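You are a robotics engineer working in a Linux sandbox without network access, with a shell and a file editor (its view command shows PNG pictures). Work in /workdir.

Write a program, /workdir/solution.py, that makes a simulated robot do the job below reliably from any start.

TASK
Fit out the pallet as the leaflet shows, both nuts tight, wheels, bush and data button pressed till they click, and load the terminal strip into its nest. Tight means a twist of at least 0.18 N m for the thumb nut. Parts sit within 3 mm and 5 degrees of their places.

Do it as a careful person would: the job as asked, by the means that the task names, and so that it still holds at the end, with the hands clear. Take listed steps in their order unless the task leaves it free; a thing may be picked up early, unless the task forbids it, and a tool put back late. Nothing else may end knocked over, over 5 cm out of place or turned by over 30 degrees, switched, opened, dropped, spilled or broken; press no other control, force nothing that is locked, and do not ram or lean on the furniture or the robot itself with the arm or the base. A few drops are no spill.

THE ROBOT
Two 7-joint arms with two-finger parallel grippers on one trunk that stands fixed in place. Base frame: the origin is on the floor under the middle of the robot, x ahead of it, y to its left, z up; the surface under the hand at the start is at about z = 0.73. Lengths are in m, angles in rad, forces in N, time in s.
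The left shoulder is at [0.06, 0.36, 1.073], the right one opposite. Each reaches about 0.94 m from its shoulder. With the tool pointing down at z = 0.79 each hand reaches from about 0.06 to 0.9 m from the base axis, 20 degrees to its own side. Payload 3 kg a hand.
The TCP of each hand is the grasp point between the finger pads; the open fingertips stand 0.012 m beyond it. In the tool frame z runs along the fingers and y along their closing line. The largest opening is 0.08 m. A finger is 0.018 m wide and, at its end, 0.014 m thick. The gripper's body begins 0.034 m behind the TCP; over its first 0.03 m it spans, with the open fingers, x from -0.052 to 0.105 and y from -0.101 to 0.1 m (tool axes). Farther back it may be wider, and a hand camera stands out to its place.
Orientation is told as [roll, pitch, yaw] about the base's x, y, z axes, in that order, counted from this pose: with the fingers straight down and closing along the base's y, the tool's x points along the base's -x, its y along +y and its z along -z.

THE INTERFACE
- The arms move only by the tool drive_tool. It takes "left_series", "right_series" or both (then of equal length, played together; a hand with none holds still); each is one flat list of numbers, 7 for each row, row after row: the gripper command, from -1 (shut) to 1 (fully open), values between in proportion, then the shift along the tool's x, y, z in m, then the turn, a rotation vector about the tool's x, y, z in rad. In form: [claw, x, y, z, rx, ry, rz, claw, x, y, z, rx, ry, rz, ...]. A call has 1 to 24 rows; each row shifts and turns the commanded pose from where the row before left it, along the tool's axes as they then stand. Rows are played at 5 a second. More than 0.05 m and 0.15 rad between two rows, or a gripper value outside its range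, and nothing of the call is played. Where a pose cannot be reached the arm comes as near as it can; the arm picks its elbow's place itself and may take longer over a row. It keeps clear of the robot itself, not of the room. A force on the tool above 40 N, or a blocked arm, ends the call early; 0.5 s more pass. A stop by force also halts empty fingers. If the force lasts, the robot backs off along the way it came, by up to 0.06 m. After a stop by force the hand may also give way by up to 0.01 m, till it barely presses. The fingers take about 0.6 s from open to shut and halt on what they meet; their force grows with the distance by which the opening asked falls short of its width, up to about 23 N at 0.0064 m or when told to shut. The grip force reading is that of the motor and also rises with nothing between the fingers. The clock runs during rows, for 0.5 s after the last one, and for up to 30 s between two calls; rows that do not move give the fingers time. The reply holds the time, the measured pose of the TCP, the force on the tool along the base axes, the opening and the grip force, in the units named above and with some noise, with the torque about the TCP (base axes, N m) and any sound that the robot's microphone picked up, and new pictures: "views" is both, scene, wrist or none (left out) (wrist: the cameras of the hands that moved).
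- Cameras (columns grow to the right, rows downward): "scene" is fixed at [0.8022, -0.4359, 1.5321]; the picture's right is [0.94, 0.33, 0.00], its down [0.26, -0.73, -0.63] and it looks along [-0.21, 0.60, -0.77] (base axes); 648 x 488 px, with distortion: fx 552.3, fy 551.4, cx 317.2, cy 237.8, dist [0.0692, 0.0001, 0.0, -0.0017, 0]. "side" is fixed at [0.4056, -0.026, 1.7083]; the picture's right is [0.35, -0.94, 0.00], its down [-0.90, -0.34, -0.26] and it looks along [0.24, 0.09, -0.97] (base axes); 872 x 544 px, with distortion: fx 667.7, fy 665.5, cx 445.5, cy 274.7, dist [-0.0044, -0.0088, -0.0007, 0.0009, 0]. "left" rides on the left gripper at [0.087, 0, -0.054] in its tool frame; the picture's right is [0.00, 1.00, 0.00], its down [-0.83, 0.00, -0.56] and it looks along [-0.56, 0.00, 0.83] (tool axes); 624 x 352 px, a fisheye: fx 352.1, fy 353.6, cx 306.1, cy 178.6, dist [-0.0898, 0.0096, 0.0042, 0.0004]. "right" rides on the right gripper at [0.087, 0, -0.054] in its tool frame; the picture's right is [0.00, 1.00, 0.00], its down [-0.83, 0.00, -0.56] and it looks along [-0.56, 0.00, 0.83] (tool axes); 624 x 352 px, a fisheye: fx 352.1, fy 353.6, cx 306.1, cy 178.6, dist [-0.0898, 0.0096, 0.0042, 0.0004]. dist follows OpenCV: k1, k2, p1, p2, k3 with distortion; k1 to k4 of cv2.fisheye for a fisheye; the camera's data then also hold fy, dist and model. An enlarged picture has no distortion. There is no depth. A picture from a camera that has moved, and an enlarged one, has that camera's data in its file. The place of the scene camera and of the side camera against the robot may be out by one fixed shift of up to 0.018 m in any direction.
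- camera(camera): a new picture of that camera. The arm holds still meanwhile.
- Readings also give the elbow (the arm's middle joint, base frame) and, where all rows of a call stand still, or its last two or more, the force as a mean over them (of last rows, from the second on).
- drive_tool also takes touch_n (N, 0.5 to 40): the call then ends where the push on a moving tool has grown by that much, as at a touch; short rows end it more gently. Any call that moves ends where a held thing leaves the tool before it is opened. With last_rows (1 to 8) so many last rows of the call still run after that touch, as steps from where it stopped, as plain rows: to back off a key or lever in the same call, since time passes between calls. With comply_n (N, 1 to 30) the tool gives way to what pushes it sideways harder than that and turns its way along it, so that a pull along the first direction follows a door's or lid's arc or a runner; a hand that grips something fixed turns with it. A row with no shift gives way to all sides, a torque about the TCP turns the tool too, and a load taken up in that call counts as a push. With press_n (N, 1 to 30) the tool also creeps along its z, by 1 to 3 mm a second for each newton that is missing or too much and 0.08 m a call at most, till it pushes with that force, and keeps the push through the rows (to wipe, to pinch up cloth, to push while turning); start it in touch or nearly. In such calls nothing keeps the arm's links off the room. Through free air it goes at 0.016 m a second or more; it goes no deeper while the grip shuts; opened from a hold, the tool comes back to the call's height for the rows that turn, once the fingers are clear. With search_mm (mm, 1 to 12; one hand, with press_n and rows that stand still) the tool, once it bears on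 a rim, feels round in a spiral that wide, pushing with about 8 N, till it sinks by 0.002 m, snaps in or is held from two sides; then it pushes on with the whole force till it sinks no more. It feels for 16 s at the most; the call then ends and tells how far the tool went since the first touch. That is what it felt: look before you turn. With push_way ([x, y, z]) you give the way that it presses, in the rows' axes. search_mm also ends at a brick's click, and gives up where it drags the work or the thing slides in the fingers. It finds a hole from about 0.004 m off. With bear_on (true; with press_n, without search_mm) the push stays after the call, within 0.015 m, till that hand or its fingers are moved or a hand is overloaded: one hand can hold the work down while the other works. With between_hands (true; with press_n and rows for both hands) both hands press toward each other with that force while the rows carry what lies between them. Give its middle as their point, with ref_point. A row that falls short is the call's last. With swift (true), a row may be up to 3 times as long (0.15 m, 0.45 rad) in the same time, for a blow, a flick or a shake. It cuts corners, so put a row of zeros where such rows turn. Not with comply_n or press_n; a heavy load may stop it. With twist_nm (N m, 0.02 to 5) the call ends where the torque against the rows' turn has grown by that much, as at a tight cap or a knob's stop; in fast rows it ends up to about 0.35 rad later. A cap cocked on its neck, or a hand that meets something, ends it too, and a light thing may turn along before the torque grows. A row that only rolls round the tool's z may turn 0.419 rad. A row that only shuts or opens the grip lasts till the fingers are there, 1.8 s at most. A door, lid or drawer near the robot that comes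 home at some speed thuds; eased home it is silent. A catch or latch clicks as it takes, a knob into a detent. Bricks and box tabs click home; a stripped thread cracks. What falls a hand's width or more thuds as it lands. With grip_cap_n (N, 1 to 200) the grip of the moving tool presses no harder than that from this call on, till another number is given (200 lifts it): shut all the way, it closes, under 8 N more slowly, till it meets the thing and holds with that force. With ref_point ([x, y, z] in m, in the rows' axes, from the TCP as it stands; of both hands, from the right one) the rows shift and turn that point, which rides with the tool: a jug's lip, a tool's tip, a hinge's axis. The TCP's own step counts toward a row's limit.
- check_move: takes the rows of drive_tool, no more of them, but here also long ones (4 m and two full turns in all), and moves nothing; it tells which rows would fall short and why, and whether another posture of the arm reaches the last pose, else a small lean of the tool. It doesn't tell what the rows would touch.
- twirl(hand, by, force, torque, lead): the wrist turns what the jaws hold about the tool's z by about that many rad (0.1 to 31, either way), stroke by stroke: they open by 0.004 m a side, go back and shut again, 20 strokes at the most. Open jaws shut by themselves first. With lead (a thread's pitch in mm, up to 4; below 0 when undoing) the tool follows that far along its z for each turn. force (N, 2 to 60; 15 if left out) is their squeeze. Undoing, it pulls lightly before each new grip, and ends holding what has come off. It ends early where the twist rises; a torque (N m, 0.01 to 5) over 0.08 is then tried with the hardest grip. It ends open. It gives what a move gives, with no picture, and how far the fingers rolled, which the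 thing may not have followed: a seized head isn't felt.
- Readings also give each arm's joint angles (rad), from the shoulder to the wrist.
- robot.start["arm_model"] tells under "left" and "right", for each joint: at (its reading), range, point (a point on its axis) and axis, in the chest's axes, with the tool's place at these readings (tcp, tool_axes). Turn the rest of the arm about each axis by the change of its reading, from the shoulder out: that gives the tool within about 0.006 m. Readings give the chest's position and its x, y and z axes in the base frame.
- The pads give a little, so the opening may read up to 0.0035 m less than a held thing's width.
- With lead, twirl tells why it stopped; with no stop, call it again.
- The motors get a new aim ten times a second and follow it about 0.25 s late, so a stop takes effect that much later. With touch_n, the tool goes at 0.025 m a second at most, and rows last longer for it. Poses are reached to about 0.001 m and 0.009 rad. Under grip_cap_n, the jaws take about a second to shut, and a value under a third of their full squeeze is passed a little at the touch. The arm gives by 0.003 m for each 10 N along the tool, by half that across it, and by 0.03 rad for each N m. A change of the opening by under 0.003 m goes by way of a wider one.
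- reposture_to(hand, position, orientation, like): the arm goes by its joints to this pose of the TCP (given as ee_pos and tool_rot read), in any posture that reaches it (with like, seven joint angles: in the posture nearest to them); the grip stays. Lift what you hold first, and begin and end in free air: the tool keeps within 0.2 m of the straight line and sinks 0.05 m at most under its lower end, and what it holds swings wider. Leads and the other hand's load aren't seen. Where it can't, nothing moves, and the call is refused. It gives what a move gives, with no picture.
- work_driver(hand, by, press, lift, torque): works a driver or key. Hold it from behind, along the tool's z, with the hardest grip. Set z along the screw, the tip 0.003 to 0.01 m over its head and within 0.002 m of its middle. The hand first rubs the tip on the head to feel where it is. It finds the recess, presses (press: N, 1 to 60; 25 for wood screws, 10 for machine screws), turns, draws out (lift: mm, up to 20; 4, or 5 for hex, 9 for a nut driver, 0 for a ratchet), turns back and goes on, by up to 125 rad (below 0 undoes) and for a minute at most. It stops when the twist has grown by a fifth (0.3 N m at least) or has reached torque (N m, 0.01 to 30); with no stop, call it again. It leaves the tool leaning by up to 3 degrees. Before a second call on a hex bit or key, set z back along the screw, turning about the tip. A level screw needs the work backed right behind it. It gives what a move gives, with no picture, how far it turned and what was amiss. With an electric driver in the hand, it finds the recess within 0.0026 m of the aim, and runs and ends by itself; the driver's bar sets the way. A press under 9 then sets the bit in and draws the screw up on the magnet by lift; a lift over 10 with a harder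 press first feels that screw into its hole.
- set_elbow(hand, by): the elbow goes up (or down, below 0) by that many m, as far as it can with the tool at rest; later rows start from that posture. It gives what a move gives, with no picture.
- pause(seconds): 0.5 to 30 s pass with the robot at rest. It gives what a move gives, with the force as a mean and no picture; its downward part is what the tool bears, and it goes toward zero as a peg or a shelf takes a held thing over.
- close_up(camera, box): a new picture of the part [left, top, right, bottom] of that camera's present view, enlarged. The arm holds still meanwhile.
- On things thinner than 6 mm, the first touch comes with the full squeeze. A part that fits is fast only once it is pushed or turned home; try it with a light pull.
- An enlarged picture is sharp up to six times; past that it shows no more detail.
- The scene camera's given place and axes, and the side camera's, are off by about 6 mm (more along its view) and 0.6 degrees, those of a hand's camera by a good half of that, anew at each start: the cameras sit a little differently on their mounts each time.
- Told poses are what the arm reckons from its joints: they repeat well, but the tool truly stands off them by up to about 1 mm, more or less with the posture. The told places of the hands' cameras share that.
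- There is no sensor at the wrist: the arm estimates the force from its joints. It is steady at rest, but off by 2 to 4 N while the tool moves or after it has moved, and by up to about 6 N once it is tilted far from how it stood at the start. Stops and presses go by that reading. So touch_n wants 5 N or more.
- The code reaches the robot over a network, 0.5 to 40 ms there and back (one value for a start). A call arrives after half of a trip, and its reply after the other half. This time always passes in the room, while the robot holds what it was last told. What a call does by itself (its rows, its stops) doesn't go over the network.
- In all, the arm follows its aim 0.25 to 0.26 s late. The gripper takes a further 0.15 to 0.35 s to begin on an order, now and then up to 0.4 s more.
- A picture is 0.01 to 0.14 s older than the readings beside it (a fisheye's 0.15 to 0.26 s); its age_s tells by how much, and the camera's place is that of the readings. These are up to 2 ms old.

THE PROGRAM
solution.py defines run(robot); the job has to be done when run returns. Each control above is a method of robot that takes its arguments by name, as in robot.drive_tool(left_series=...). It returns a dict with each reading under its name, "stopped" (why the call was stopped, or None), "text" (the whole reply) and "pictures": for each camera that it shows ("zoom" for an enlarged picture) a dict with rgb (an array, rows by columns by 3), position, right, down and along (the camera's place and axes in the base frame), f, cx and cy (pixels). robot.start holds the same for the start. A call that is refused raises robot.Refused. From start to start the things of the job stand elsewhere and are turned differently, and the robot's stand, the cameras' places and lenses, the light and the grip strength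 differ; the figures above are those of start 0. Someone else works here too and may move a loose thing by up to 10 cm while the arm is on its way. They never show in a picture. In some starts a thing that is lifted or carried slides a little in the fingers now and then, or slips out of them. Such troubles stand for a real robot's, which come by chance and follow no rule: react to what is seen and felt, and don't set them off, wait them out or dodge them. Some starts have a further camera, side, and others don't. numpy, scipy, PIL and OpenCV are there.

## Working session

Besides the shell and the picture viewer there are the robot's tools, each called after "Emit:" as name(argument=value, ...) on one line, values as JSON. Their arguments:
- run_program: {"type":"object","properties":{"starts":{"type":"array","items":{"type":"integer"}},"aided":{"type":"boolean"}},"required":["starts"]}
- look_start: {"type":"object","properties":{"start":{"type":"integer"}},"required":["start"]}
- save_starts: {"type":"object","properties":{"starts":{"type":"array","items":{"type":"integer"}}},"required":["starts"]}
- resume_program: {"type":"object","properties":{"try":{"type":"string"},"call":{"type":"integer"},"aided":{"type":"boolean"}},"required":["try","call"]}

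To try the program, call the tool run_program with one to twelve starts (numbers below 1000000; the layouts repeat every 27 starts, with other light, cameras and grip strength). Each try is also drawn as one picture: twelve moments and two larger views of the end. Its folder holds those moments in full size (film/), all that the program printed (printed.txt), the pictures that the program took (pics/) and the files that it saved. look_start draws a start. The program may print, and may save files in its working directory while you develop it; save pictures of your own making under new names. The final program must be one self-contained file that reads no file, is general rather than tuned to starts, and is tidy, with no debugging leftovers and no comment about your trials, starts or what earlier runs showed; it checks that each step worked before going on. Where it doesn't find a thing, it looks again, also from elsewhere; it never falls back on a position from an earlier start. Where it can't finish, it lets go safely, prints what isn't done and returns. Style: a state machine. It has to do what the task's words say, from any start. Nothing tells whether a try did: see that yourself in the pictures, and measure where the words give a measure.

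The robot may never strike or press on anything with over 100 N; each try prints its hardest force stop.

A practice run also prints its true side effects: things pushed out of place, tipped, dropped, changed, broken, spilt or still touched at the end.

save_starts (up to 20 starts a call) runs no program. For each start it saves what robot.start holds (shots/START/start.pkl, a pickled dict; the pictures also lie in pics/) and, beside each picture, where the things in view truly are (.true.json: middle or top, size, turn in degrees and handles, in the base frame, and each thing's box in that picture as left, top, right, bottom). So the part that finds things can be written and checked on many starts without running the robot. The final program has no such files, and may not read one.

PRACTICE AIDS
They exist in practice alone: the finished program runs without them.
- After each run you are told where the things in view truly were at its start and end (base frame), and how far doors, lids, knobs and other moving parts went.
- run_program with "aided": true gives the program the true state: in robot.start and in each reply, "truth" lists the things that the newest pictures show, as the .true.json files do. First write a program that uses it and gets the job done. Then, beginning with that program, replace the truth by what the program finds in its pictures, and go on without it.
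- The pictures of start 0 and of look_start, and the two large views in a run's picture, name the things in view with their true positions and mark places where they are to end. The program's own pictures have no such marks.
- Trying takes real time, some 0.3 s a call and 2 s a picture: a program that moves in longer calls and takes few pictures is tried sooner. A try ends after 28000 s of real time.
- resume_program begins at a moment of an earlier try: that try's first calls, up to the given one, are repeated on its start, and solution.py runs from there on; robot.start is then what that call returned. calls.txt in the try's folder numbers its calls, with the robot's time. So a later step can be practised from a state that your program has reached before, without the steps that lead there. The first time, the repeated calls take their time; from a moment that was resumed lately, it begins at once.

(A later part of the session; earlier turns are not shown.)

Emit:
run_program(starts=[13,15,16,18,20,21,22,23,24,25])

```text
start 13: the program ran to its end; ended at 661 s after 441 calls; force stops 0; side effects: none; picture: runs/026_start13/film.png
truly, at the start (base frame, m): steel dowel middle [0.63, 0.195, 0.758], turned -90.0 degrees; steel dowel middle [0.695, 0.195, 0.758], turned -90.0 degrees; nest block middle [0.799, 0.374, 0.748], turned 71.0 degrees; sensor flag middle [0.7, -0.08, 0.757], turned -90.0 degrees; terminal strip middle [0.827, -0.195, 0.748], turned 174.0 degrees; corner wheel middle [0.624, 0.248, 0.746], turned -142.0 degrees; corner wheel middle [0.576, 0.025, 0.746], turned -29.0 degrees; corner wheel middle [0.693, 0.237, 0.746], turned 116.0 degrees; corner wheel middle [0.637, 0.149, 0.746], turned 130.0 degrees; thumb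 nut middle [0.663, -0.229, 0.747], turned -120.0 degrees; thumb nut middle [0.561, -0.046, 0.739], turned 179.0 degrees; index bush middle [0.782, -0.268, 0.74], turned 47.0 degrees; data button middle [0.547, -0.147, 0.74], turned -20.0 degrees; blue hose plug middle [0.682, -0.374, 0.747], turned -112.0 degrees; red hose plug middle [0.727, -0.374, 0.747], turned -112.0 degrees; pallet kit board middle [0.7, 0.06, 0.741], turned -90.0 degrees
truly, at the end (base frame, m): steel dowel middle [0.757, 0.03, 0.766], turned -92.0 degrees; steel dowel middle [0.759, 0.09, 0.766], turned -104.0 degrees; nest block middle [0.74, 0.062, 0.766], turned -92.0 degrees; sensor flag middle [0.69, 0.086, 0.765], turned -92.0 degrees; terminal strip middle [0.733, 0.062, 0.776], turned -92.0 degrees; corner wheel middle [0.688, 0.131, 0.766], turned -145.0 degrees; corner wheel middle [0.683, -0.007, 0.766], turned -30.0 degrees; corner wheel middle [0.796, 0.128, 0.766], turned 145.0 degrees; corner wheel middle [0.791, -0.01, 0.766], turned 103.0 degrees; thumb nut middle [0.737, -0.001, 0.781], turned -159.0 degrees; thumb nut middle [0.741, 0.123, 0.781], turned 122.0 degrees; index bush middle [0.69, 0.036, 0.76], turned 45.0 degrees; data button middle [0.788, 0.059, 0.759], turned 8.0 degrees; blue hose plug middle [0.682, -0.374, 0.747], turned -112.0 degrees; red hose plug middle [0.727, -0.374, 0.747], turned -112.0 degrees
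APPROACH: the wheel is not where it was
The pallet is fitted out.
t 661 calls 441 mishaps 1 cpu 38 elbow y 0.40

start 15: the program ran to its end; ended at 627 s after 413 calls; force stops 0; side effects: none; picture: runs/026_start15/film.png
truly, at the start (base frame, m): steel dowel middle [0.68, 0.195, 0.758], turned -90.0 degrees; steel dowel middle [0.745, 0.195, 0.758], turned -90.0 degrees; nest block middle [0.83, 0.265, 0.748], turned -90.0 degrees; sensor flag middle [0.75, -0.08, 0.757], turned -90.0 degrees; terminal strip middle [0.825, -0.095, 0.748], turned 122.0 degrees; corner wheel middle [0.65, 0.343, 0.746], turned -24.0 degrees; corner wheel middle [0.727, 0.321, 0.746], turned -171.0 degrees; corner wheel middle [0.597, 0.334, 0.736], turned -88.0 degrees; corner wheel middle [0.632, 0.213, 0.746], turned -133.0 degrees; thumb nut middle [0.627, 0.098, 0.747], turned 89.0 degrees; thumb nut middle [0.602, -0.163, 0.738], turned 151.0 degrees; index bush middle [0.799, -0.226, 0.75], turned -93.0 degrees; data button middle [0.683, -0.227, 0.75], turned 80.0 degrees; pallet kit board middle [0.75, 0.06, 0.741], turned -90.0 degrees; blue hose plug middle [0.732, -0.374, 0.747], turned -112.0 degrees; pallet plate middle [0.79, 0.06, 0.763], turned -90.0 degrees
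truly, at the end (base frame, m): steel dowel middle [0.769, 0.09, 0.766], turned -92.0 degrees; steel dowel middle [0.769, 0.03, 0.766], turned -79.0 degrees; nest block middle [0.75, 0.059, 0.766], turned -91.0 degrees; sensor flag middle [0.7, 0.085, 0.765], turned -90.0 degrees; terminal strip middle [0.744, 0.06, 0.776], turned 89.0 degrees; corner wheel middle [0.697, 0.129, 0.766], turned -24.0 degrees; corner wheel middle [0.804, -0.009, 0.766], turned -170.0 degrees; corner wheel middle [0.805, 0.129, 0.766], turned -87.0 degrees; corner wheel middle [0.696, -0.009, 0.766], turned -134.0 degrees; thumb nut middle [0.75, 0.122, 0.781], turned 61.0 degrees; thumb nut middle [0.75, -0.002, 0.781], turned 122.0 degrees; index bush middle [0.701, 0.034, 0.76], turned -122.0 degrees; data button middle [0.799, 0.06, 0.759], turned 126.0 degrees; blue hose plug middle [0.732, -0.374, 0.747], turned -112.0 degrees
The pallet is fitted out.
t 627 calls 413 mishaps 0 cpu 29 elbow y 0.41

start 16: the program ran to its end; ended at 755 s after 488 calls; force stops 0; side effects: none; picture: runs/026_start16/film.png
truly, at the start (base frame, m): steel dowel middle [0.68, 0.195, 0.758], turned -90.0 degrees; steel dowel middle [0.745, 0.195, 0.758], turned -90.0 degrees; nest block middle [0.83, 0.265, 0.748], turned -90.0 degrees; sensor flag middle [0.75, -0.08, 0.757], turned -90.0 degrees; terminal strip middle [0.724, -0.28, 0.738], turned -2.0 degrees; corner wheel middle [0.613, 0.262, 0.742], turned -52.0 degrees; corner wheel middle [0.731, 0.405, 0.736], turned 65.0 degrees; corner wheel middle [0.604, 0.339, 0.736], turned -31.0 degrees; corner wheel middle [0.683, 0.473, 0.736], turned 169.0 degrees; thumb nut middle [0.64, -0.089, 0.747], turned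 101.0 degrees; thumb nut middle [0.612, 0.108, 0.742], turned 56.0 degrees; index bush middle [0.873, -0.219, 0.75], turned 126.0 degrees; data button middle [0.594, -0.192, 0.74], turned -85.0 degrees; blue hose plug middle [0.732, -0.374, 0.747], turned -112.0 degrees; pallet kit board middle [0.75, 0.06, 0.741], turned -90.0 degrees; pallet plate middle [0.79, 0.06, 0.763], turned -90.0 degrees
truly, at the end (base frame, m): steel dowel middle [0.769, 0.09, 0.766], turned -91.0 degrees; steel dowel middle [0.769, 0.03, 0.766], turned -78.0 degrees; nest block middle [0.751, 0.06, 0.766], turned -90.0 degrees; sensor flag middle [0.701, 0.085, 0.765], turned -90.0 degrees; terminal strip middle [0.744, 0.06, 0.776], turned 90.0 degrees; corner wheel middle [0.696, -0.008, 0.766], turned -30.0 degrees; corner wheel middle [0.804, -0.009, 0.766], turned 79.0 degrees; corner wheel middle [0.805, 0.129, 0.766], turned -31.0 degrees; corner wheel middle [0.697, 0.13, 0.766], turned 167.0 degrees; thumb nut middle [0.751, 0.122, 0.781], turned 71.0 degrees; thumb nut middle [0.75, -0.002, 0.781], turned -61.0 degrees; index bush middle [0.701, 0.035, 0.76], turned 89.0 degrees; data button middle [0.799, 0.06, 0.759], turned -71.0 degrees; blue hose plug middle [0.732, -0.374, 0.747], turned -112.0 degrees
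APPROACH: the looks at the bush do not agree
CARRY: the bush has swung too far in the fingers
The pallet is fitted out.
t 755 calls 488 mishaps 2 cpu 49 elbow y 0.43

start 18: the program ran to its end; ended at 692 s after 437 calls; force stops 0; side effects: none; picture: runs/026_start18/film.png
truly, at the start (base frame, m): steel dowel middle [0.68, 0.145, 0.758], turned -90.0 degrees; steel dowel middle [0.745, 0.145, 0.758], turned -90.0 degrees; nest block middle [0.85, 0.316, 0.748], turned 7.0 degrees; sensor flag middle [0.75, -0.13, 0.757], turned -90.0 degrees; terminal strip middle [0.763, -0.336, 0.738], turned -173.0 degrees; corner wheel middle [0.621, 0.145, 0.746], turned 110.0 degrees; corner wheel middle [0.728, 0.374, 0.736], turned 142.0 degrees; corner wheel middle [0.672, 0.109, 0.746], turned -119.0 degrees; corner wheel middle [0.63, 0.205, 0.746], turned -103.0 degrees; thumb nut middle [0.787, -0.279, 0.747], turned -71.0 degrees; thumb nut middle [0.708, -0.226, 0.747], turned -99.0 degrees; index bush middle [0.676, -0.053, 0.75], turned 116.0 degrees; data button middle [0.651, 0.053, 0.75], turned -142.0 degrees; pallet kit board middle [0.75, 0.01, 0.741], turned -90.0 degrees; pallet plate middle [0.79, 0.01, 0.763], turned -90.0 degrees; blue hose plug middle [0.732, -0.424, 0.747], turned -112.0 degrees
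truly, at the end (base frame, m): steel dowel middle [0.778, -0.02, 0.766], turned -86.0 degrees; steel dowel middle [0.779, 0.04, 0.766], turned -105.0 degrees; nest block middle [0.76, 0.011, 0.766], turned -91.0 degrees; sensor flag middle [0.71, 0.035, 0.765], turned -92.0 degrees; terminal strip middle [0.754, 0.011, 0.776], turned -91.0 degrees; corner wheel middle [0.812, -0.06, 0.766], turned 108.0 degrees; corner wheel middle [0.704, -0.058, 0.766], turned 141.0 degrees; corner wheel middle [0.815, 0.078, 0.766], turned -75.0 degrees; corner wheel middle [0.707, 0.08, 0.766], turned -104.0 degrees; thumb nut middle [0.761, 0.072, 0.781], turned -163.0 degrees; thumb nut middle [0.758, -0.052, 0.781], turned -134.0 degrees; index bush middle [0.71, -0.015, 0.76], turned 98.0 degrees; data button middle [0.809, 0.009, 0.759], turned -145.0 degrees; blue hose plug middle [0.732, -0.424, 0.747], turned -112.0 degrees
CHOOSE: there is no way to go on with the terminal strip
The pallet is fitted out.
t 692 calls 437 mishaps 1 cpu 38 elbow y 0.41

start 20: the program ran to its end; ended at 529 s after 397 calls; force stops 0; side effects: none; picture: runs/026_start20/film.png
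truly, at the start (base frame, m): steel dowel middle [0.68, 0.145, 0.758], turned -90.0 degrees; steel dowel middle [0.745, 0.145, 0.758], turned -90.0 degrees; nest block middle [0.83, 0.215, 0.748], turned -90.0 degrees; sensor flag middle [0.75, -0.13, 0.757], turned -90.0 degrees; terminal strip middle [0.781, -0.308, 0.747], turned -41.0 degrees; corner wheel middle [0.903, 0.364, 0.736], turned -173.0 degrees; corner wheel middle [0.657, 0.098, 0.746], turned 170.0 degrees; corner wheel middle [0.632, 0.183, 0.746], turned 66.0 degrees; corner wheel middle [0.684, 0.044, 0.746], turned -169.0 degrees; thumb nut middle [0.594, 0.074, 0.738], turned 58.0 degrees; thumb nut middle [0.769, -0.181, 0.747], turned 47.0 degrees; index bush middle [0.673, -0.349, 0.739], turned 152.0 degrees; data button middle [0.602, -0.227, 0.74], turned 151.0 degrees; blue hose plug middle [0.732, -0.424, 0.747], turned -112.0 degrees; red hose plug middle [0.777, -0.424, 0.747], turned -112.0 degrees; pallet kit board middle [0.75, 0.01, 0.741], turned -90.0 degrees
truly, at the end (base frame, m): steel dowel middle [0.778, 0.041, 0.766], turned -89.0 degrees; steel dowel middle [0.779, -0.019, 0.766], turned -82.0 degrees; nest block middle [0.81, 0.172, 0.748], turned -88.0 degrees; sensor flag middle [0.75, -0.13, 0.757], turned -90.0 degrees; terminal strip middle [0.781, -0.308, 0.747], turned -41.0 degrees; corner wheel middle [0.903, 0.364, 0.736], turned -173.0 degrees; corner wheel middle [0.657, 0.098, 0.746], turned 170.0 degrees; corner wheel middle [0.632, 0.183, 0.746], turned 66.0 degrees; corner wheel middle [0.643, 0.037, 0.746], turned -168.0 degrees; thumb nut middle [0.594, 0.074, 0.738], turned 58.0 degrees; thumb nut middle [0.769, -0.181, 0.747], turned 47.0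 degrees; index bush middle [0.673, -0.349, 0.739], turned 152.0 degrees; data button middle [0.602, -0.227, 0.74], turned 151.0 degrees; blue hose plug middle [0.732, -0.424, 0.747], turned -112.0 degrees
CARRY: the left arm was stopped in row 5 (left hand): the held thing left the tool; the commanded pose is now the measured one
SURVEY: the left arm was stopped in row 7 (left hand): the arm was blocked (forearm on something outside); the commanded pose is now the measured one
SURVEY: the left arm was stopped in row 5 (left hand): the arm was blocked; the commanded pose is now the measured one
SURVEY: the left arm was stopped in row 5 (left hand): the arm was blocked; the commanded pose is now the measured one
SURVEY: the left arm was stopped in row 4 (left hand): the arm was blocked; the commanded pose is now the measured one
SURVEY: the left arm was stopped in row 4 (left hand): the arm was blocked (forearm on something outside); the commanded pose is now the measured one
SURVEY: the left arm was stopped in row 4 (left hand): the arm was blocked; the commanded pose is now the measured one
SURVEY: the left arm was stopped in row 4 (left hand): the arm was blocked (forearm on something outside); the commanded pose is now the measured one
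SURVEY: the left arm was stopped in row 4 (left hand): the arm was blocked (forearm on something outside); the commanded pose is now the measured one
SURVEY: the left arm was stopped in row 4 (left hand): the arm was blocked (forearm on something outside); the commanded pose is now the measured one
SURVEY: the left arm was stopped in row 4 (left hand): the arm was blocked (forearm on something outside); the commanded pose is now the measured one
SURVEY: the left arm was stopped in row 4 (left hand): the arm was blocked; the commanded pose is now the measured one
FINISH: the left arm was stopped in row 2 (left hand): the arm was blocked; the commanded pose is now the measured one
FINISH: the left arm was stopped in row 2 (left hand): the arm was blocked; the commanded pose is now the measured one
FINISH: the left arm was stopped in row 2 (left hand): the arm was blocked; the commanded pose is now the measured one
Not done: nest, thumb nut, thumb nut, wheel, wheel, wheel, wheel, data button, bush, flag, terminal strip
t 529 calls 397 mishaps 15 cpu 164 elbow y 0.43

start 21: the program ran to its end; ended at 668 s after 416 calls; force stops 0; side effects: none; picture: runs/026_start21/film.png
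truly, at the start (base frame, m): steel dowel middle [0.68, 0.245, 0.758], turned -90.0 degrees; steel dowel middle [0.745, 0.245, 0.758], turned -90.0 degrees; nest block middle [0.843, 0.367, 0.748], turned -90.0 degrees; sensor flag middle [0.75, -0.03, 0.757], turned -90.0 degrees; terminal strip middle [0.655, -0.186, 0.748], turned -57.0 degrees; corner wheel middle [0.726, 0.348, 0.746], turned 108.0 degrees; corner wheel middle [0.645, 0.476, 0.736], turned 94.0 degrees; corner wheel middle [0.745, 0.479, 0.736], turned -135.0 degrees; corner wheel middle [0.594, 0.298, 0.736], turned -5.0 degrees; thumb nut middle [0.64, 0.118, 0.747], turned 28.0 degrees; thumb nut middle [0.666, -0.02, 0.747], turned -36.0 degrees; index bush middle [0.699, 0.038, 0.75], turned -125.0 degrees; data button middle [0.795, -0.248, 0.74], turned -150.0 degrees; blue hose plug middle [0.732, -0.324, 0.747], turned -112.0 degrees; pallet kit board middle [0.75, 0.11, 0.741], turned -90.0 degrees; red hose plug middle [0.777, -0.324, 0.747], turned -112.0 degrees
truly, at the end (base frame, m): steel dowel middle [0.786, 0.081, 0.766], turned -93.0 degrees; steel dowel middle [0.786, 0.141, 0.766], turned -91.0 degrees; nest block middle [0.768, 0.111, 0.766], turned -91.0 degrees; sensor flag middle [0.718, 0.136, 0.765], turned -91.0 degrees; terminal strip middle [0.761, 0.112, 0.776], turned -91.0 degrees; corner wheel middle [0.714, 0.181, 0.766], turned 106.0 degrees; corner wheel middle [0.822, 0.18, 0.766], turned 94.0 degrees; corner wheel middle [0.821, 0.042, 0.766], turned -136.0 degrees; corner wheel middle [0.713, 0.043, 0.766], turned -6.0 degrees; thumb nut middle [0.767, 0.049, 0.781], turned -5.0 degrees; thumb nut middle [0.768, 0.173, 0.781], turned -67.0 degrees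; index bush middle [0.718, 0.086, 0.76], turned -142.0 degrees; data button middle [0.816, 0.111, 0.759], turned -134.0 degrees; blue hose plug middle [0.732, -0.324, 0.747], turned -112.0 degrees
The pallet is fitted out.
t 668 calls 416 mishaps 0 cpu 33 elbow y 0.45

start 22: the program ran to its end; ended at 792 s after 498 calls; force stops 0; side effects: none; picture: runs/026_start22/film.png
truly, at the start (base frame, m): steel dowel middle [0.68, 0.195, 0.758], turned -90.0 degrees; steel dowel middle [0.745, 0.195, 0.758], turned -90.0 degrees; nest block middle [0.83, 0.265, 0.748], turned -90.0 degrees; sensor flag middle [0.75, -0.08, 0.757], turned -90.0 degrees; terminal strip middle [0.656, -0.303, 0.738], turned 118.0 degrees; corner wheel middle [0.628, 0.451, 0.736], turned 61.0 degrees; corner wheel middle [0.688, 0.439, 0.736], turned 49.0 degrees; corner wheel middle [0.746, 0.254, 0.746], turned 177.0 degrees; corner wheel middle [0.611, -0.036, 0.742], turned -12.0 degrees; thumb nut middle [0.597, 0.148, 0.738], turned -129.0 degrees; thumb nut middle [0.792, -0.248, 0.747], turned -10.0 degrees; index bush middle [0.596, -0.115, 0.739], turned -90.0 degrees; data button middle [0.592, -0.156, 0.74], turned -123.0 degrees; pallet kit board middle [0.75, 0.06, 0.741], turned -90.0 degrees; pallet plate middle [0.79, 0.06, 0.763], turned -90.0 degrees; blue hose plug middle [0.732, -0.374, 0.747], turned -112.0 degrees
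truly, at the end (base frame, m): steel dowel middle [0.769, 0.091, 0.766], turned -98.0 degrees; steel dowel middle [0.769, 0.03, 0.766], turned -77.0 degrees; nest block middle [0.75, 0.06, 0.766], turned -91.0 degrees; sensor flag middle [0.701, 0.085, 0.765], turned -90.0 degrees; terminal strip middle [0.743, 0.06, 0.776], turned 89.0 degrees; corner wheel middle [0.805, 0.129, 0.766], turned 60.0 degrees; corner wheel middle [0.697, 0.13, 0.766], turned 48.0 degrees; corner wheel middle [0.804, -0.009, 0.766], turned 131.0 degrees; corner wheel middle [0.696, -0.008, 0.766], turned -16.0 degrees; thumb nut middle [0.751, 0.123, 0.781], turned -164.0 degrees; thumb nut middle [0.75, -0.001, 0.781], turned -28.0 degrees; index bush middle [0.701, 0.035, 0.76], turned 179.0 degrees; data button middle [0.799, 0.06, 0.759], turned -79.0 degrees; blue hose plug middle [0.732, -0.374, 0.747], turned -112.0 degrees
SET_DOWN: the left arm was stopped in row 1 (left hand): the held thing left the tool; the commanded pose is now the measured one
The pallet is fitted out.
t 792 calls 498 mishaps 1 cpu 48 elbow y 0.46

start 23: the program ran to its end; ended at 1826 s after 1376 calls; force stops 0; side effects: pl tag is still touched; picture: runs/026_start23/film.png
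truly, at the start (base frame, m): steel dowel middle [0.73, 0.145, 0.758], turned -90.0 degrees; steel dowel middle [0.795, 0.145, 0.758], turned -90.0 degrees; nest block middle [0.88, 0.215, 0.748], turned -90.0 degrees; sensor flag middle [0.8, -0.13, 0.757], turned -90.0 degrees; terminal strip middle [0.709, -0.003, 0.748], turned 38.0 degrees; corner wheel middle [0.656, 0.115, 0.736], turned -45.0 degrees; corner wheel middle [0.655, 0.066, 0.736], turned -154.0 degrees; corner wheel middle [0.783, 0.327, 0.742], turned 169.0 degrees; corner wheel middle [0.648, 0.219, 0.736], turned -161.0 degrees; thumb nut middle [0.653, -0.209, 0.738], turned -165.0 degrees; thumb nut middle [0.645, -0.126, 0.738], turned 63.0 degrees; index bush middle [0.86, -0.099, 0.75], turned -19.0 degrees; data button middle [0.648, -0.259, 0.742], turned -102.0 degrees; blue hose plug middle [0.782, -0.424, 0.747], turned -112.0 degrees; red hose plug middle [0.827, -0.424, 0.747], turned -112.0 degrees; pallet kit board middle [0.8, 0.01, 0.741], turned -90.0 degrees
truly, at the end (base frame, m): steel dowel middle [0.781, 0.042, 0.766], turned -113.0 degrees; steel dowel middle [0.769, -0.017, 0.766], turned -146.0 degrees; nest block middle [0.757, 0.016, 0.766], turned -102.0 degrees; sensor flag middle [0.805, -0.13, 0.757], turned -90.0 degrees; terminal strip middle [0.719, -0.159, 0.748], turned 90.0 degrees; corner wheel middle [0.69, -0.04, 0.766], turned -42.0 degrees; corner wheel middle [0.796, -0.062, 0.766], turned -152.0 degrees; corner wheel middle [0.824, 0.073, 0.766], turned 65.0 degrees; corner wheel middle [0.718, 0.095, 0.766], turned -175.0 degrees; thumb nut middle [0.744, -0.045, 0.781], turned 166.0 degrees; thumb nut middle [0.77, 0.077, 0.781], turned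 -7.0 degrees; index bush middle [0.865, -0.1, 0.75], turned -20.0 degrees; data button middle [0.685, 0.107, 0.773], turned 75.0 degrees; pallet plate middle [0.757, 0.016, 0.763], turned -102.0 degrees; pallet kit board middle [0.805, 0.01, 0.741], turned -90.0 degrees; pallet leaflet middle [1.034, 0.01, 0.863], turned -90.0 degrees
TIGHTEN: the thumb nut does not come tight
TIGHTEN: the thumb nut does not come tight
TIGHTEN: the thumb nut does not come tight
TIGHTEN: the thumb nut does not come tight
APPROACH: the left arm was stopped in row 5 (left hand): the arm was blocked (forearm on something outside); the commanded pose is now the measured one
CARRY: the left arm was stopped in row 4 (left hand): the arm was blocked (forearm on something outside); the commanded pose is now the measured one
CARRY: the left arm was stopped in row 2 (left hand): the arm was blocked; the commanded pose is now the measured one
CARRY: the left arm was stopped in row 3 (left hand): the arm was blocked (forearm on something outside); the commanded pose is now the measured one
CARRY: the left arm was stopped in row 2 (left hand): the arm was blocked (forearm on something outside); the commanded pose is now the measured one
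CARRY: the left arm was stopped in row 2 (left hand): the arm was blocked; the commanded pose is now the measured one
CARRY: the left arm was stopped in row 2 (left hand): the arm was blocked (forearm on something outside); the commanded pose is now the measured one
CARRY: the left arm was stopped in row 1 (left hand): the arm was blocked (forearm on something outside); the commanded pose is now the measured one
CARRY: the left arm was stopped in row 1 (left hand): the arm was blocked; the commanded pose is now the measured one
CARRY: the left arm was stopped in row 2 (left hand): the arm was blocked (forearm on something outside); the commanded pose is now the measured one
CARRY: the left arm was stopped in row 2 (left hand): the arm was blocked (forearm on something outside); the commanded pose is now the measured one
Not done: data button, bush, flag, terminal strip
t 1826 calls 1376 mishaps 15 cpu 94 elbow y 0.43

start 24: the program ran to its end; ended at 718 s after 456 calls; force stops 0; side effects: none; picture: runs/026_start24/film.png
truly, at the start (base frame, m): steel dowel middle [0.63, 0.245, 0.758], turned -90.0 degrees; steel dowel middle [0.695, 0.245, 0.758], turned -90.0 degrees; nest block middle [0.732, 0.357, 0.748], turned 135.0 degrees; sensor flag middle [0.7, -0.03, 0.757], turned -90.0 degrees; terminal strip middle [0.626, 0.118, 0.748], turned 118.0 degrees; corner wheel middle [0.563, 0.401, 0.742], turned 23.0 degrees; corner wheel middle [0.635, 0.51, 0.736], turned -131.0 degrees; corner wheel middle [0.562, 0.226, 0.742], turned 46.0 degrees; corner wheel middle [0.584, 0.315, 0.746], turned -18.0 degrees; thumb nut middle [0.667, -0.114, 0.747], turned 154.0 degrees; thumb nut middle [0.839, -0.148, 0.741], turned 102.0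 degrees; index bush middle [0.772, -0.043, 0.75], turned -125.0 degrees; data button middle [0.772, -0.16, 0.75], turned 170.0 degrees; blue hose plug middle [0.682, -0.324, 0.747], turned -112.0 degrees; red hose plug middle [0.727, -0.324, 0.747], turned -112.0 degrees; pallet kit board middle [0.7, 0.11, 0.741], turned -90.0 degrees
truly, at the end (base frame, m): steel dowel middle [0.759, 0.08, 0.766], turned -89.0 degrees; steel dowel middle [0.759, 0.14, 0.766], turned -93.0 degrees; nest block middle [0.74, 0.11, 0.766], turned -90.0 degrees; sensor flag middle [0.69, 0.135, 0.765], turned -90.0 degrees; terminal strip middle [0.734, 0.109, 0.776], turned 89.0 degrees; corner wheel middle [0.687, 0.18, 0.766], turned 31.0 degrees; corner wheel middle [0.795, 0.179, 0.766], turned -132.0 degrees; corner wheel middle [0.686, 0.042, 0.766], turned 30.0 degrees; corner wheel middle [0.794, 0.041, 0.766], turned -22.0 degrees; thumb nut middle [0.741, 0.172, 0.781], turned 121.0 degrees; thumb nut middle [0.74, 0.048, 0.781], turned 45.0 degrees; index bush middle [0.691, 0.085, 0.76], turned -121.0 degrees; data button middle [0.789, 0.11, 0.759], turned 169.0 degrees; blue hose plug middle [0.682, -0.324, 0.747], turned -112.0 degrees; red hose plug middle [0.727, -0.324, 0.747], turned -112.0 degrees
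APPROACH: the wheel is not where it was
The pallet is fitted out.
t 718 calls 456 mishaps 1 cpu 55 elbow y 0.42

start 25: the program ran to its end; ended at 660 s after 428 calls; force stops 0; side effects: none; picture: runs/026_start25/film.png
truly, at the start (base frame, m): steel dowel middle [0.68, 0.245, 0.758], turned -90.0 degrees; steel dowel middle [0.745, 0.245, 0.758], turned -90.0 degrees; nest block middle [0.83, 0.315, 0.748], turned -90.0 degrees; sensor flag middle [0.75, -0.03, 0.757], turned -90.0 degrees; terminal strip middle [0.644, -0.227, 0.738], turned 162.0 degrees; corner wheel middle [0.688, 0.185, 0.746], turned 124.0 degrees; corner wheel middle [0.643, 0.273, 0.746], turned 65.0 degrees; corner wheel middle [0.594, 0.142, 0.736], turned 117.0 degrees; corner wheel middle [0.734, 0.285, 0.746], turned -45.0 degrees; thumb nut middle [0.787, -0.002, 0.747], turned -160.0 degrees; thumb nut middle [0.609, 0.005, 0.739], turned -72.0 degrees; index bush middle [0.684, -0.123, 0.75], turned 75.0 degrees; data button middle [0.595, -0.106, 0.74], turned 102.0 degrees; blue hose plug middle [0.732, -0.324, 0.747], turned -112.0 degrees; red hose plug middle [0.777, -0.324, 0.747], turned -112.0 degrees; pallet kit board middle [0.75, 0.11, 0.741], turned -90.0 degrees
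truly, at the end (base frame, m): steel dowel middle [0.787, 0.08, 0.766], turned -149.0 degrees; steel dowel middle [0.787, 0.141, 0.766], turned -91.0 degrees; nest block middle [0.769, 0.111, 0.766], turned -90.0 degrees; sensor flag middle [0.719, 0.135, 0.765], turned -90.0 degrees; terminal strip middle [0.763, 0.111, 0.776], turned -90.0 degrees; corner wheel middle [0.823, 0.18, 0.766], turned 123.0 degrees; corner wheel middle [0.715, 0.042, 0.766], turned 64.0 degrees; corner wheel middle [0.715, 0.18, 0.766], turned 117.0 degrees; corner wheel middle [0.823, 0.042, 0.766], turned -30.0 degrees; thumb nut middle [0.769, 0.049, 0.781], turned 173.0 degrees; thumb nut middle [0.769, 0.173, 0.781], turned -114.0 degrees; index bush middle [0.72, 0.085, 0.76], turned 60.0 degrees; data button middle [0.818, 0.111, 0.759], turned 132.0 degrees; blue hose plug middle [0.732, -0.324, 0.747], turned -112.0 degrees
The pallet is fitted out.
t 660 calls 428 mishaps 0 cpu 36 elbow y 0.40
```

```bash
cd /workdir && wc -l src/*.py && cat lg.py sh.py && python lg.py 026 20 23 | head -150
```

```text
  105 src/a_geometry.py
  236 src/b_shapes.py
  200 src/c_vision.py
  190 src/d_arm.py
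  155 src/e_bench.py
  187 src/f_finding.py
  339 src/g_planning.py
  532 src/h_job.py
 1944 total
"""compact summary of logs: lg.py RUN [start]"""
import sys,glob,re
for d in sorted(glob.glob(f'/workdir/runs/{sys.argv[1]}_start*'),key=lambda d:int(d.split('start')[1])):
    if len(sys.argv)>2 and d.split('start')[1] not in sys.argv[2:]: continue
    T=open(d+'/log.txt').read(); out=[]
    gf=re.findall(r'gf ([\d.]+)',T)
    for blk in re.split(r'\n(?=\[\d+ p)',T):
        m=re.match(r'\[(\d+) p(\d+)\].* (\w+)$',blk.split('\n')[0])
        if not m: continue
        n,st=m[1],m[3]
        if st=='CHOOSE':
            k=re.search(r'\n  ([a-z ]+) \[.*(left|right) -> (\S+).*lean (\d+)/(\d+)',blk)
            if k: out.append(k[1].split()[-1][:3]+k[2][0].upper()+('*' if k[3]=='spot' else '')+(f'({k[4]}/{k[5]})' if max(int(k[4]),int(k[5]))>25 else ''))
        if st=='INSERT':
            f=re.findall(r"touch_n': (\d+)",blk); out.append(':'+(f[-1] if f else '?')+('S' if 'search_mm' in blk else ''))
        if st=='TIGHTEN': out.append('T%d/%s'%(len(re.findall("twist_nm",blk)),re.findall(r"twist_nm': ([\d.]+)",blk)[-1:]))
        if st in('PULL_PALLET','SURVEY','INSPECT','RECOVER'): out.append(st[:4])
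        for x in re.findall(r'MISHAP (.*)',blk): out.append(f'<<{n} {st}: {x[:90]}>>')
        for x in re.findall(r'heard: (\w+)',blk):
            if x!='snap': out.append(f'!{x}@{n}')
        if 'Traceback' in blk: out.append('CRASH '+blk[-400:])
    print(d.split('_')[-1],'gf',gf[:1],' '.join(out).replace(' :',':'))
"""sh.py RUN START FROMCALL TOCALL: part of a log"""
import sys,re
T=open(f'/workdir/runs/{sys.argv[1]}_start{sys.argv[2]}/log.txt').read()
for blk in re.split(r'\n(?=\[\d+ p)',T):
    m=re.match(r'\[(\d+) p',blk)
    if m and int(sys.argv[3])<=int(m[1])<=int(sys.argv[4]):
        blk=re.sub(r'stopped in row (\d+) \(\w+ hand\): the (force on the tool changed|torque grew).*',r'STOP\1',blk)
        blk=re.sub(r' cpu \d+| tilt 0.[01]|\'|touch_n|twist_nm','',blk); blk=re.sub(r' +',' ',blk).replace('[ ','[').replace(' ]',']')
        if 'INSPECT' in blk.split('\n')[0] and len(sys.argv)<6: blk=blk.split('\n')[0]
        print('\n'.join(l[:190] for l in blk.split('\n')))
start20 gf ['27.5'] SURV wheR* PULL dowL:6S dowL:6S:6S nesL <<138 CARRY: the left arm was stopped in row 5 (left hand): the held thing left the tool; the commanded>> RECO INSP SURV <<144 SURVEY: the left arm was stopped in row 7 (left hand): the arm was blocked (forearm on something o>> RECO INSP SURV <<167 SURVEY: the left arm was stopped in row 5 (left hand): the arm was blocked; the commanded pose is >> RECO INSP SURV <<190 SURVEY: the left arm was stopped in row 5 (left hand): the arm was blocked; the commanded pose is >> RECO INSP SURV <<213 SURVEY: the left arm was stopped in row 4 (left hand): the arm was blocked; the commanded pose is >> RECO INSP SURV <<236 SURVEY: the left arm was stopped in row 4 (left hand): the arm was blocked (forearm on something o>> RECO INSP SURV <<259 SURVEY: the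 left arm was stopped in row 4 (left hand): the arm was blocked; the commanded pose is >> RECO INSP SURV <<282 SURVEY: the left arm was stopped in row 4 (left hand): the arm was blocked (forearm on something o>> RECO INSP SURV <<305 SURVEY: the left arm was stopped in row 4 (left hand): the arm was blocked (forearm on something o>> RECO INSP SURV <<328 SURVEY: the left arm was stopped in row 4 (left hand): the arm was blocked (forearm on something o>> RECO INSP SURV <<351 SURVEY: the left arm was stopped in row 4 (left hand): the arm was blocked (forearm on something o>> RECO INSP SURV <<374 SURVEY: the left arm was stopped in row 4 (left hand): the arm was blocked; the commanded pose is >> RECO <<394 FINISH: the left arm was stopped in row 2 (left hand): the arm was blocked; the commanded pose is >> RECO <<395 FINISH: the left arm was stopped in row 2 (left hand): the arm was blocked; the commanded pose is >> RECO <<396 FINISH: the left arm was stopped in row 2 (left hand): the arm was blocked; the commanded pose is >>
start23 gf ['35.1'] SURV strR* strR* PULL dowL dowL:6S dowL:6S nesL* nesL* nesL:6 nutL:6S T0/[] <<177 TIGHTEN: the thumb nut does not come tight>> RECO INSP SURV T0/[] <<319 TIGHTEN: the thumb nut does not come tight>> RECO INSP SURV T0/[] nutR nutR:6 T0/[] <<776 TIGHTEN: the thumb nut does not come tight>> RECO INSP SURV T0/[] <<924 TIGHTEN: the thumb nut does not come tight>> RECO INSP SURV T0/[] wheL:6S wheL <<1267 APPROACH: the left arm was stopped in row 5 (left hand): the arm was blocked (forearm on something o>> RECO INSP SURV wheR wheR:6S wheR wheR:6S wheL:6 butL*(50/40) butL*(45/45) <<1362 CARRY: the left arm was stopped in row 4 (left hand): the arm was blocked (forearm on something o>> RECO <<1367 CARRY: the left arm was stopped in row 2 (left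 hand): the arm was blocked; the commanded pose is >> RECO <<1368 CARRY: the left arm was stopped in row 3 (left hand): the arm was blocked (forearm on something o>> RECO <<1369 CARRY: the left arm was stopped in row 2 (left hand): the arm was blocked (forearm on something o>> RECO <<1370 CARRY: the left arm was stopped in row 2 (left hand): the arm was blocked; the commanded pose is >> RECO <<1371 CARRY: the left arm was stopped in row 2 (left hand): the arm was blocked (forearm on something o>> RECO <<1372 CARRY: the left arm was stopped in row 1 (left hand): the arm was blocked (forearm on something o>> RECO <<1373 CARRY: the left arm was stopped in row 1 (left hand): the arm was blocked; the commanded pose is >> RECO <<1374 CARRY: the left arm was stopped in row 2 (left hand): the arm was blocked (forearm on something o>> RECO <<1375 CARRY: the left arm was stopped in row 2 (left hand): the arm was blocked (forearm on something o>>
```

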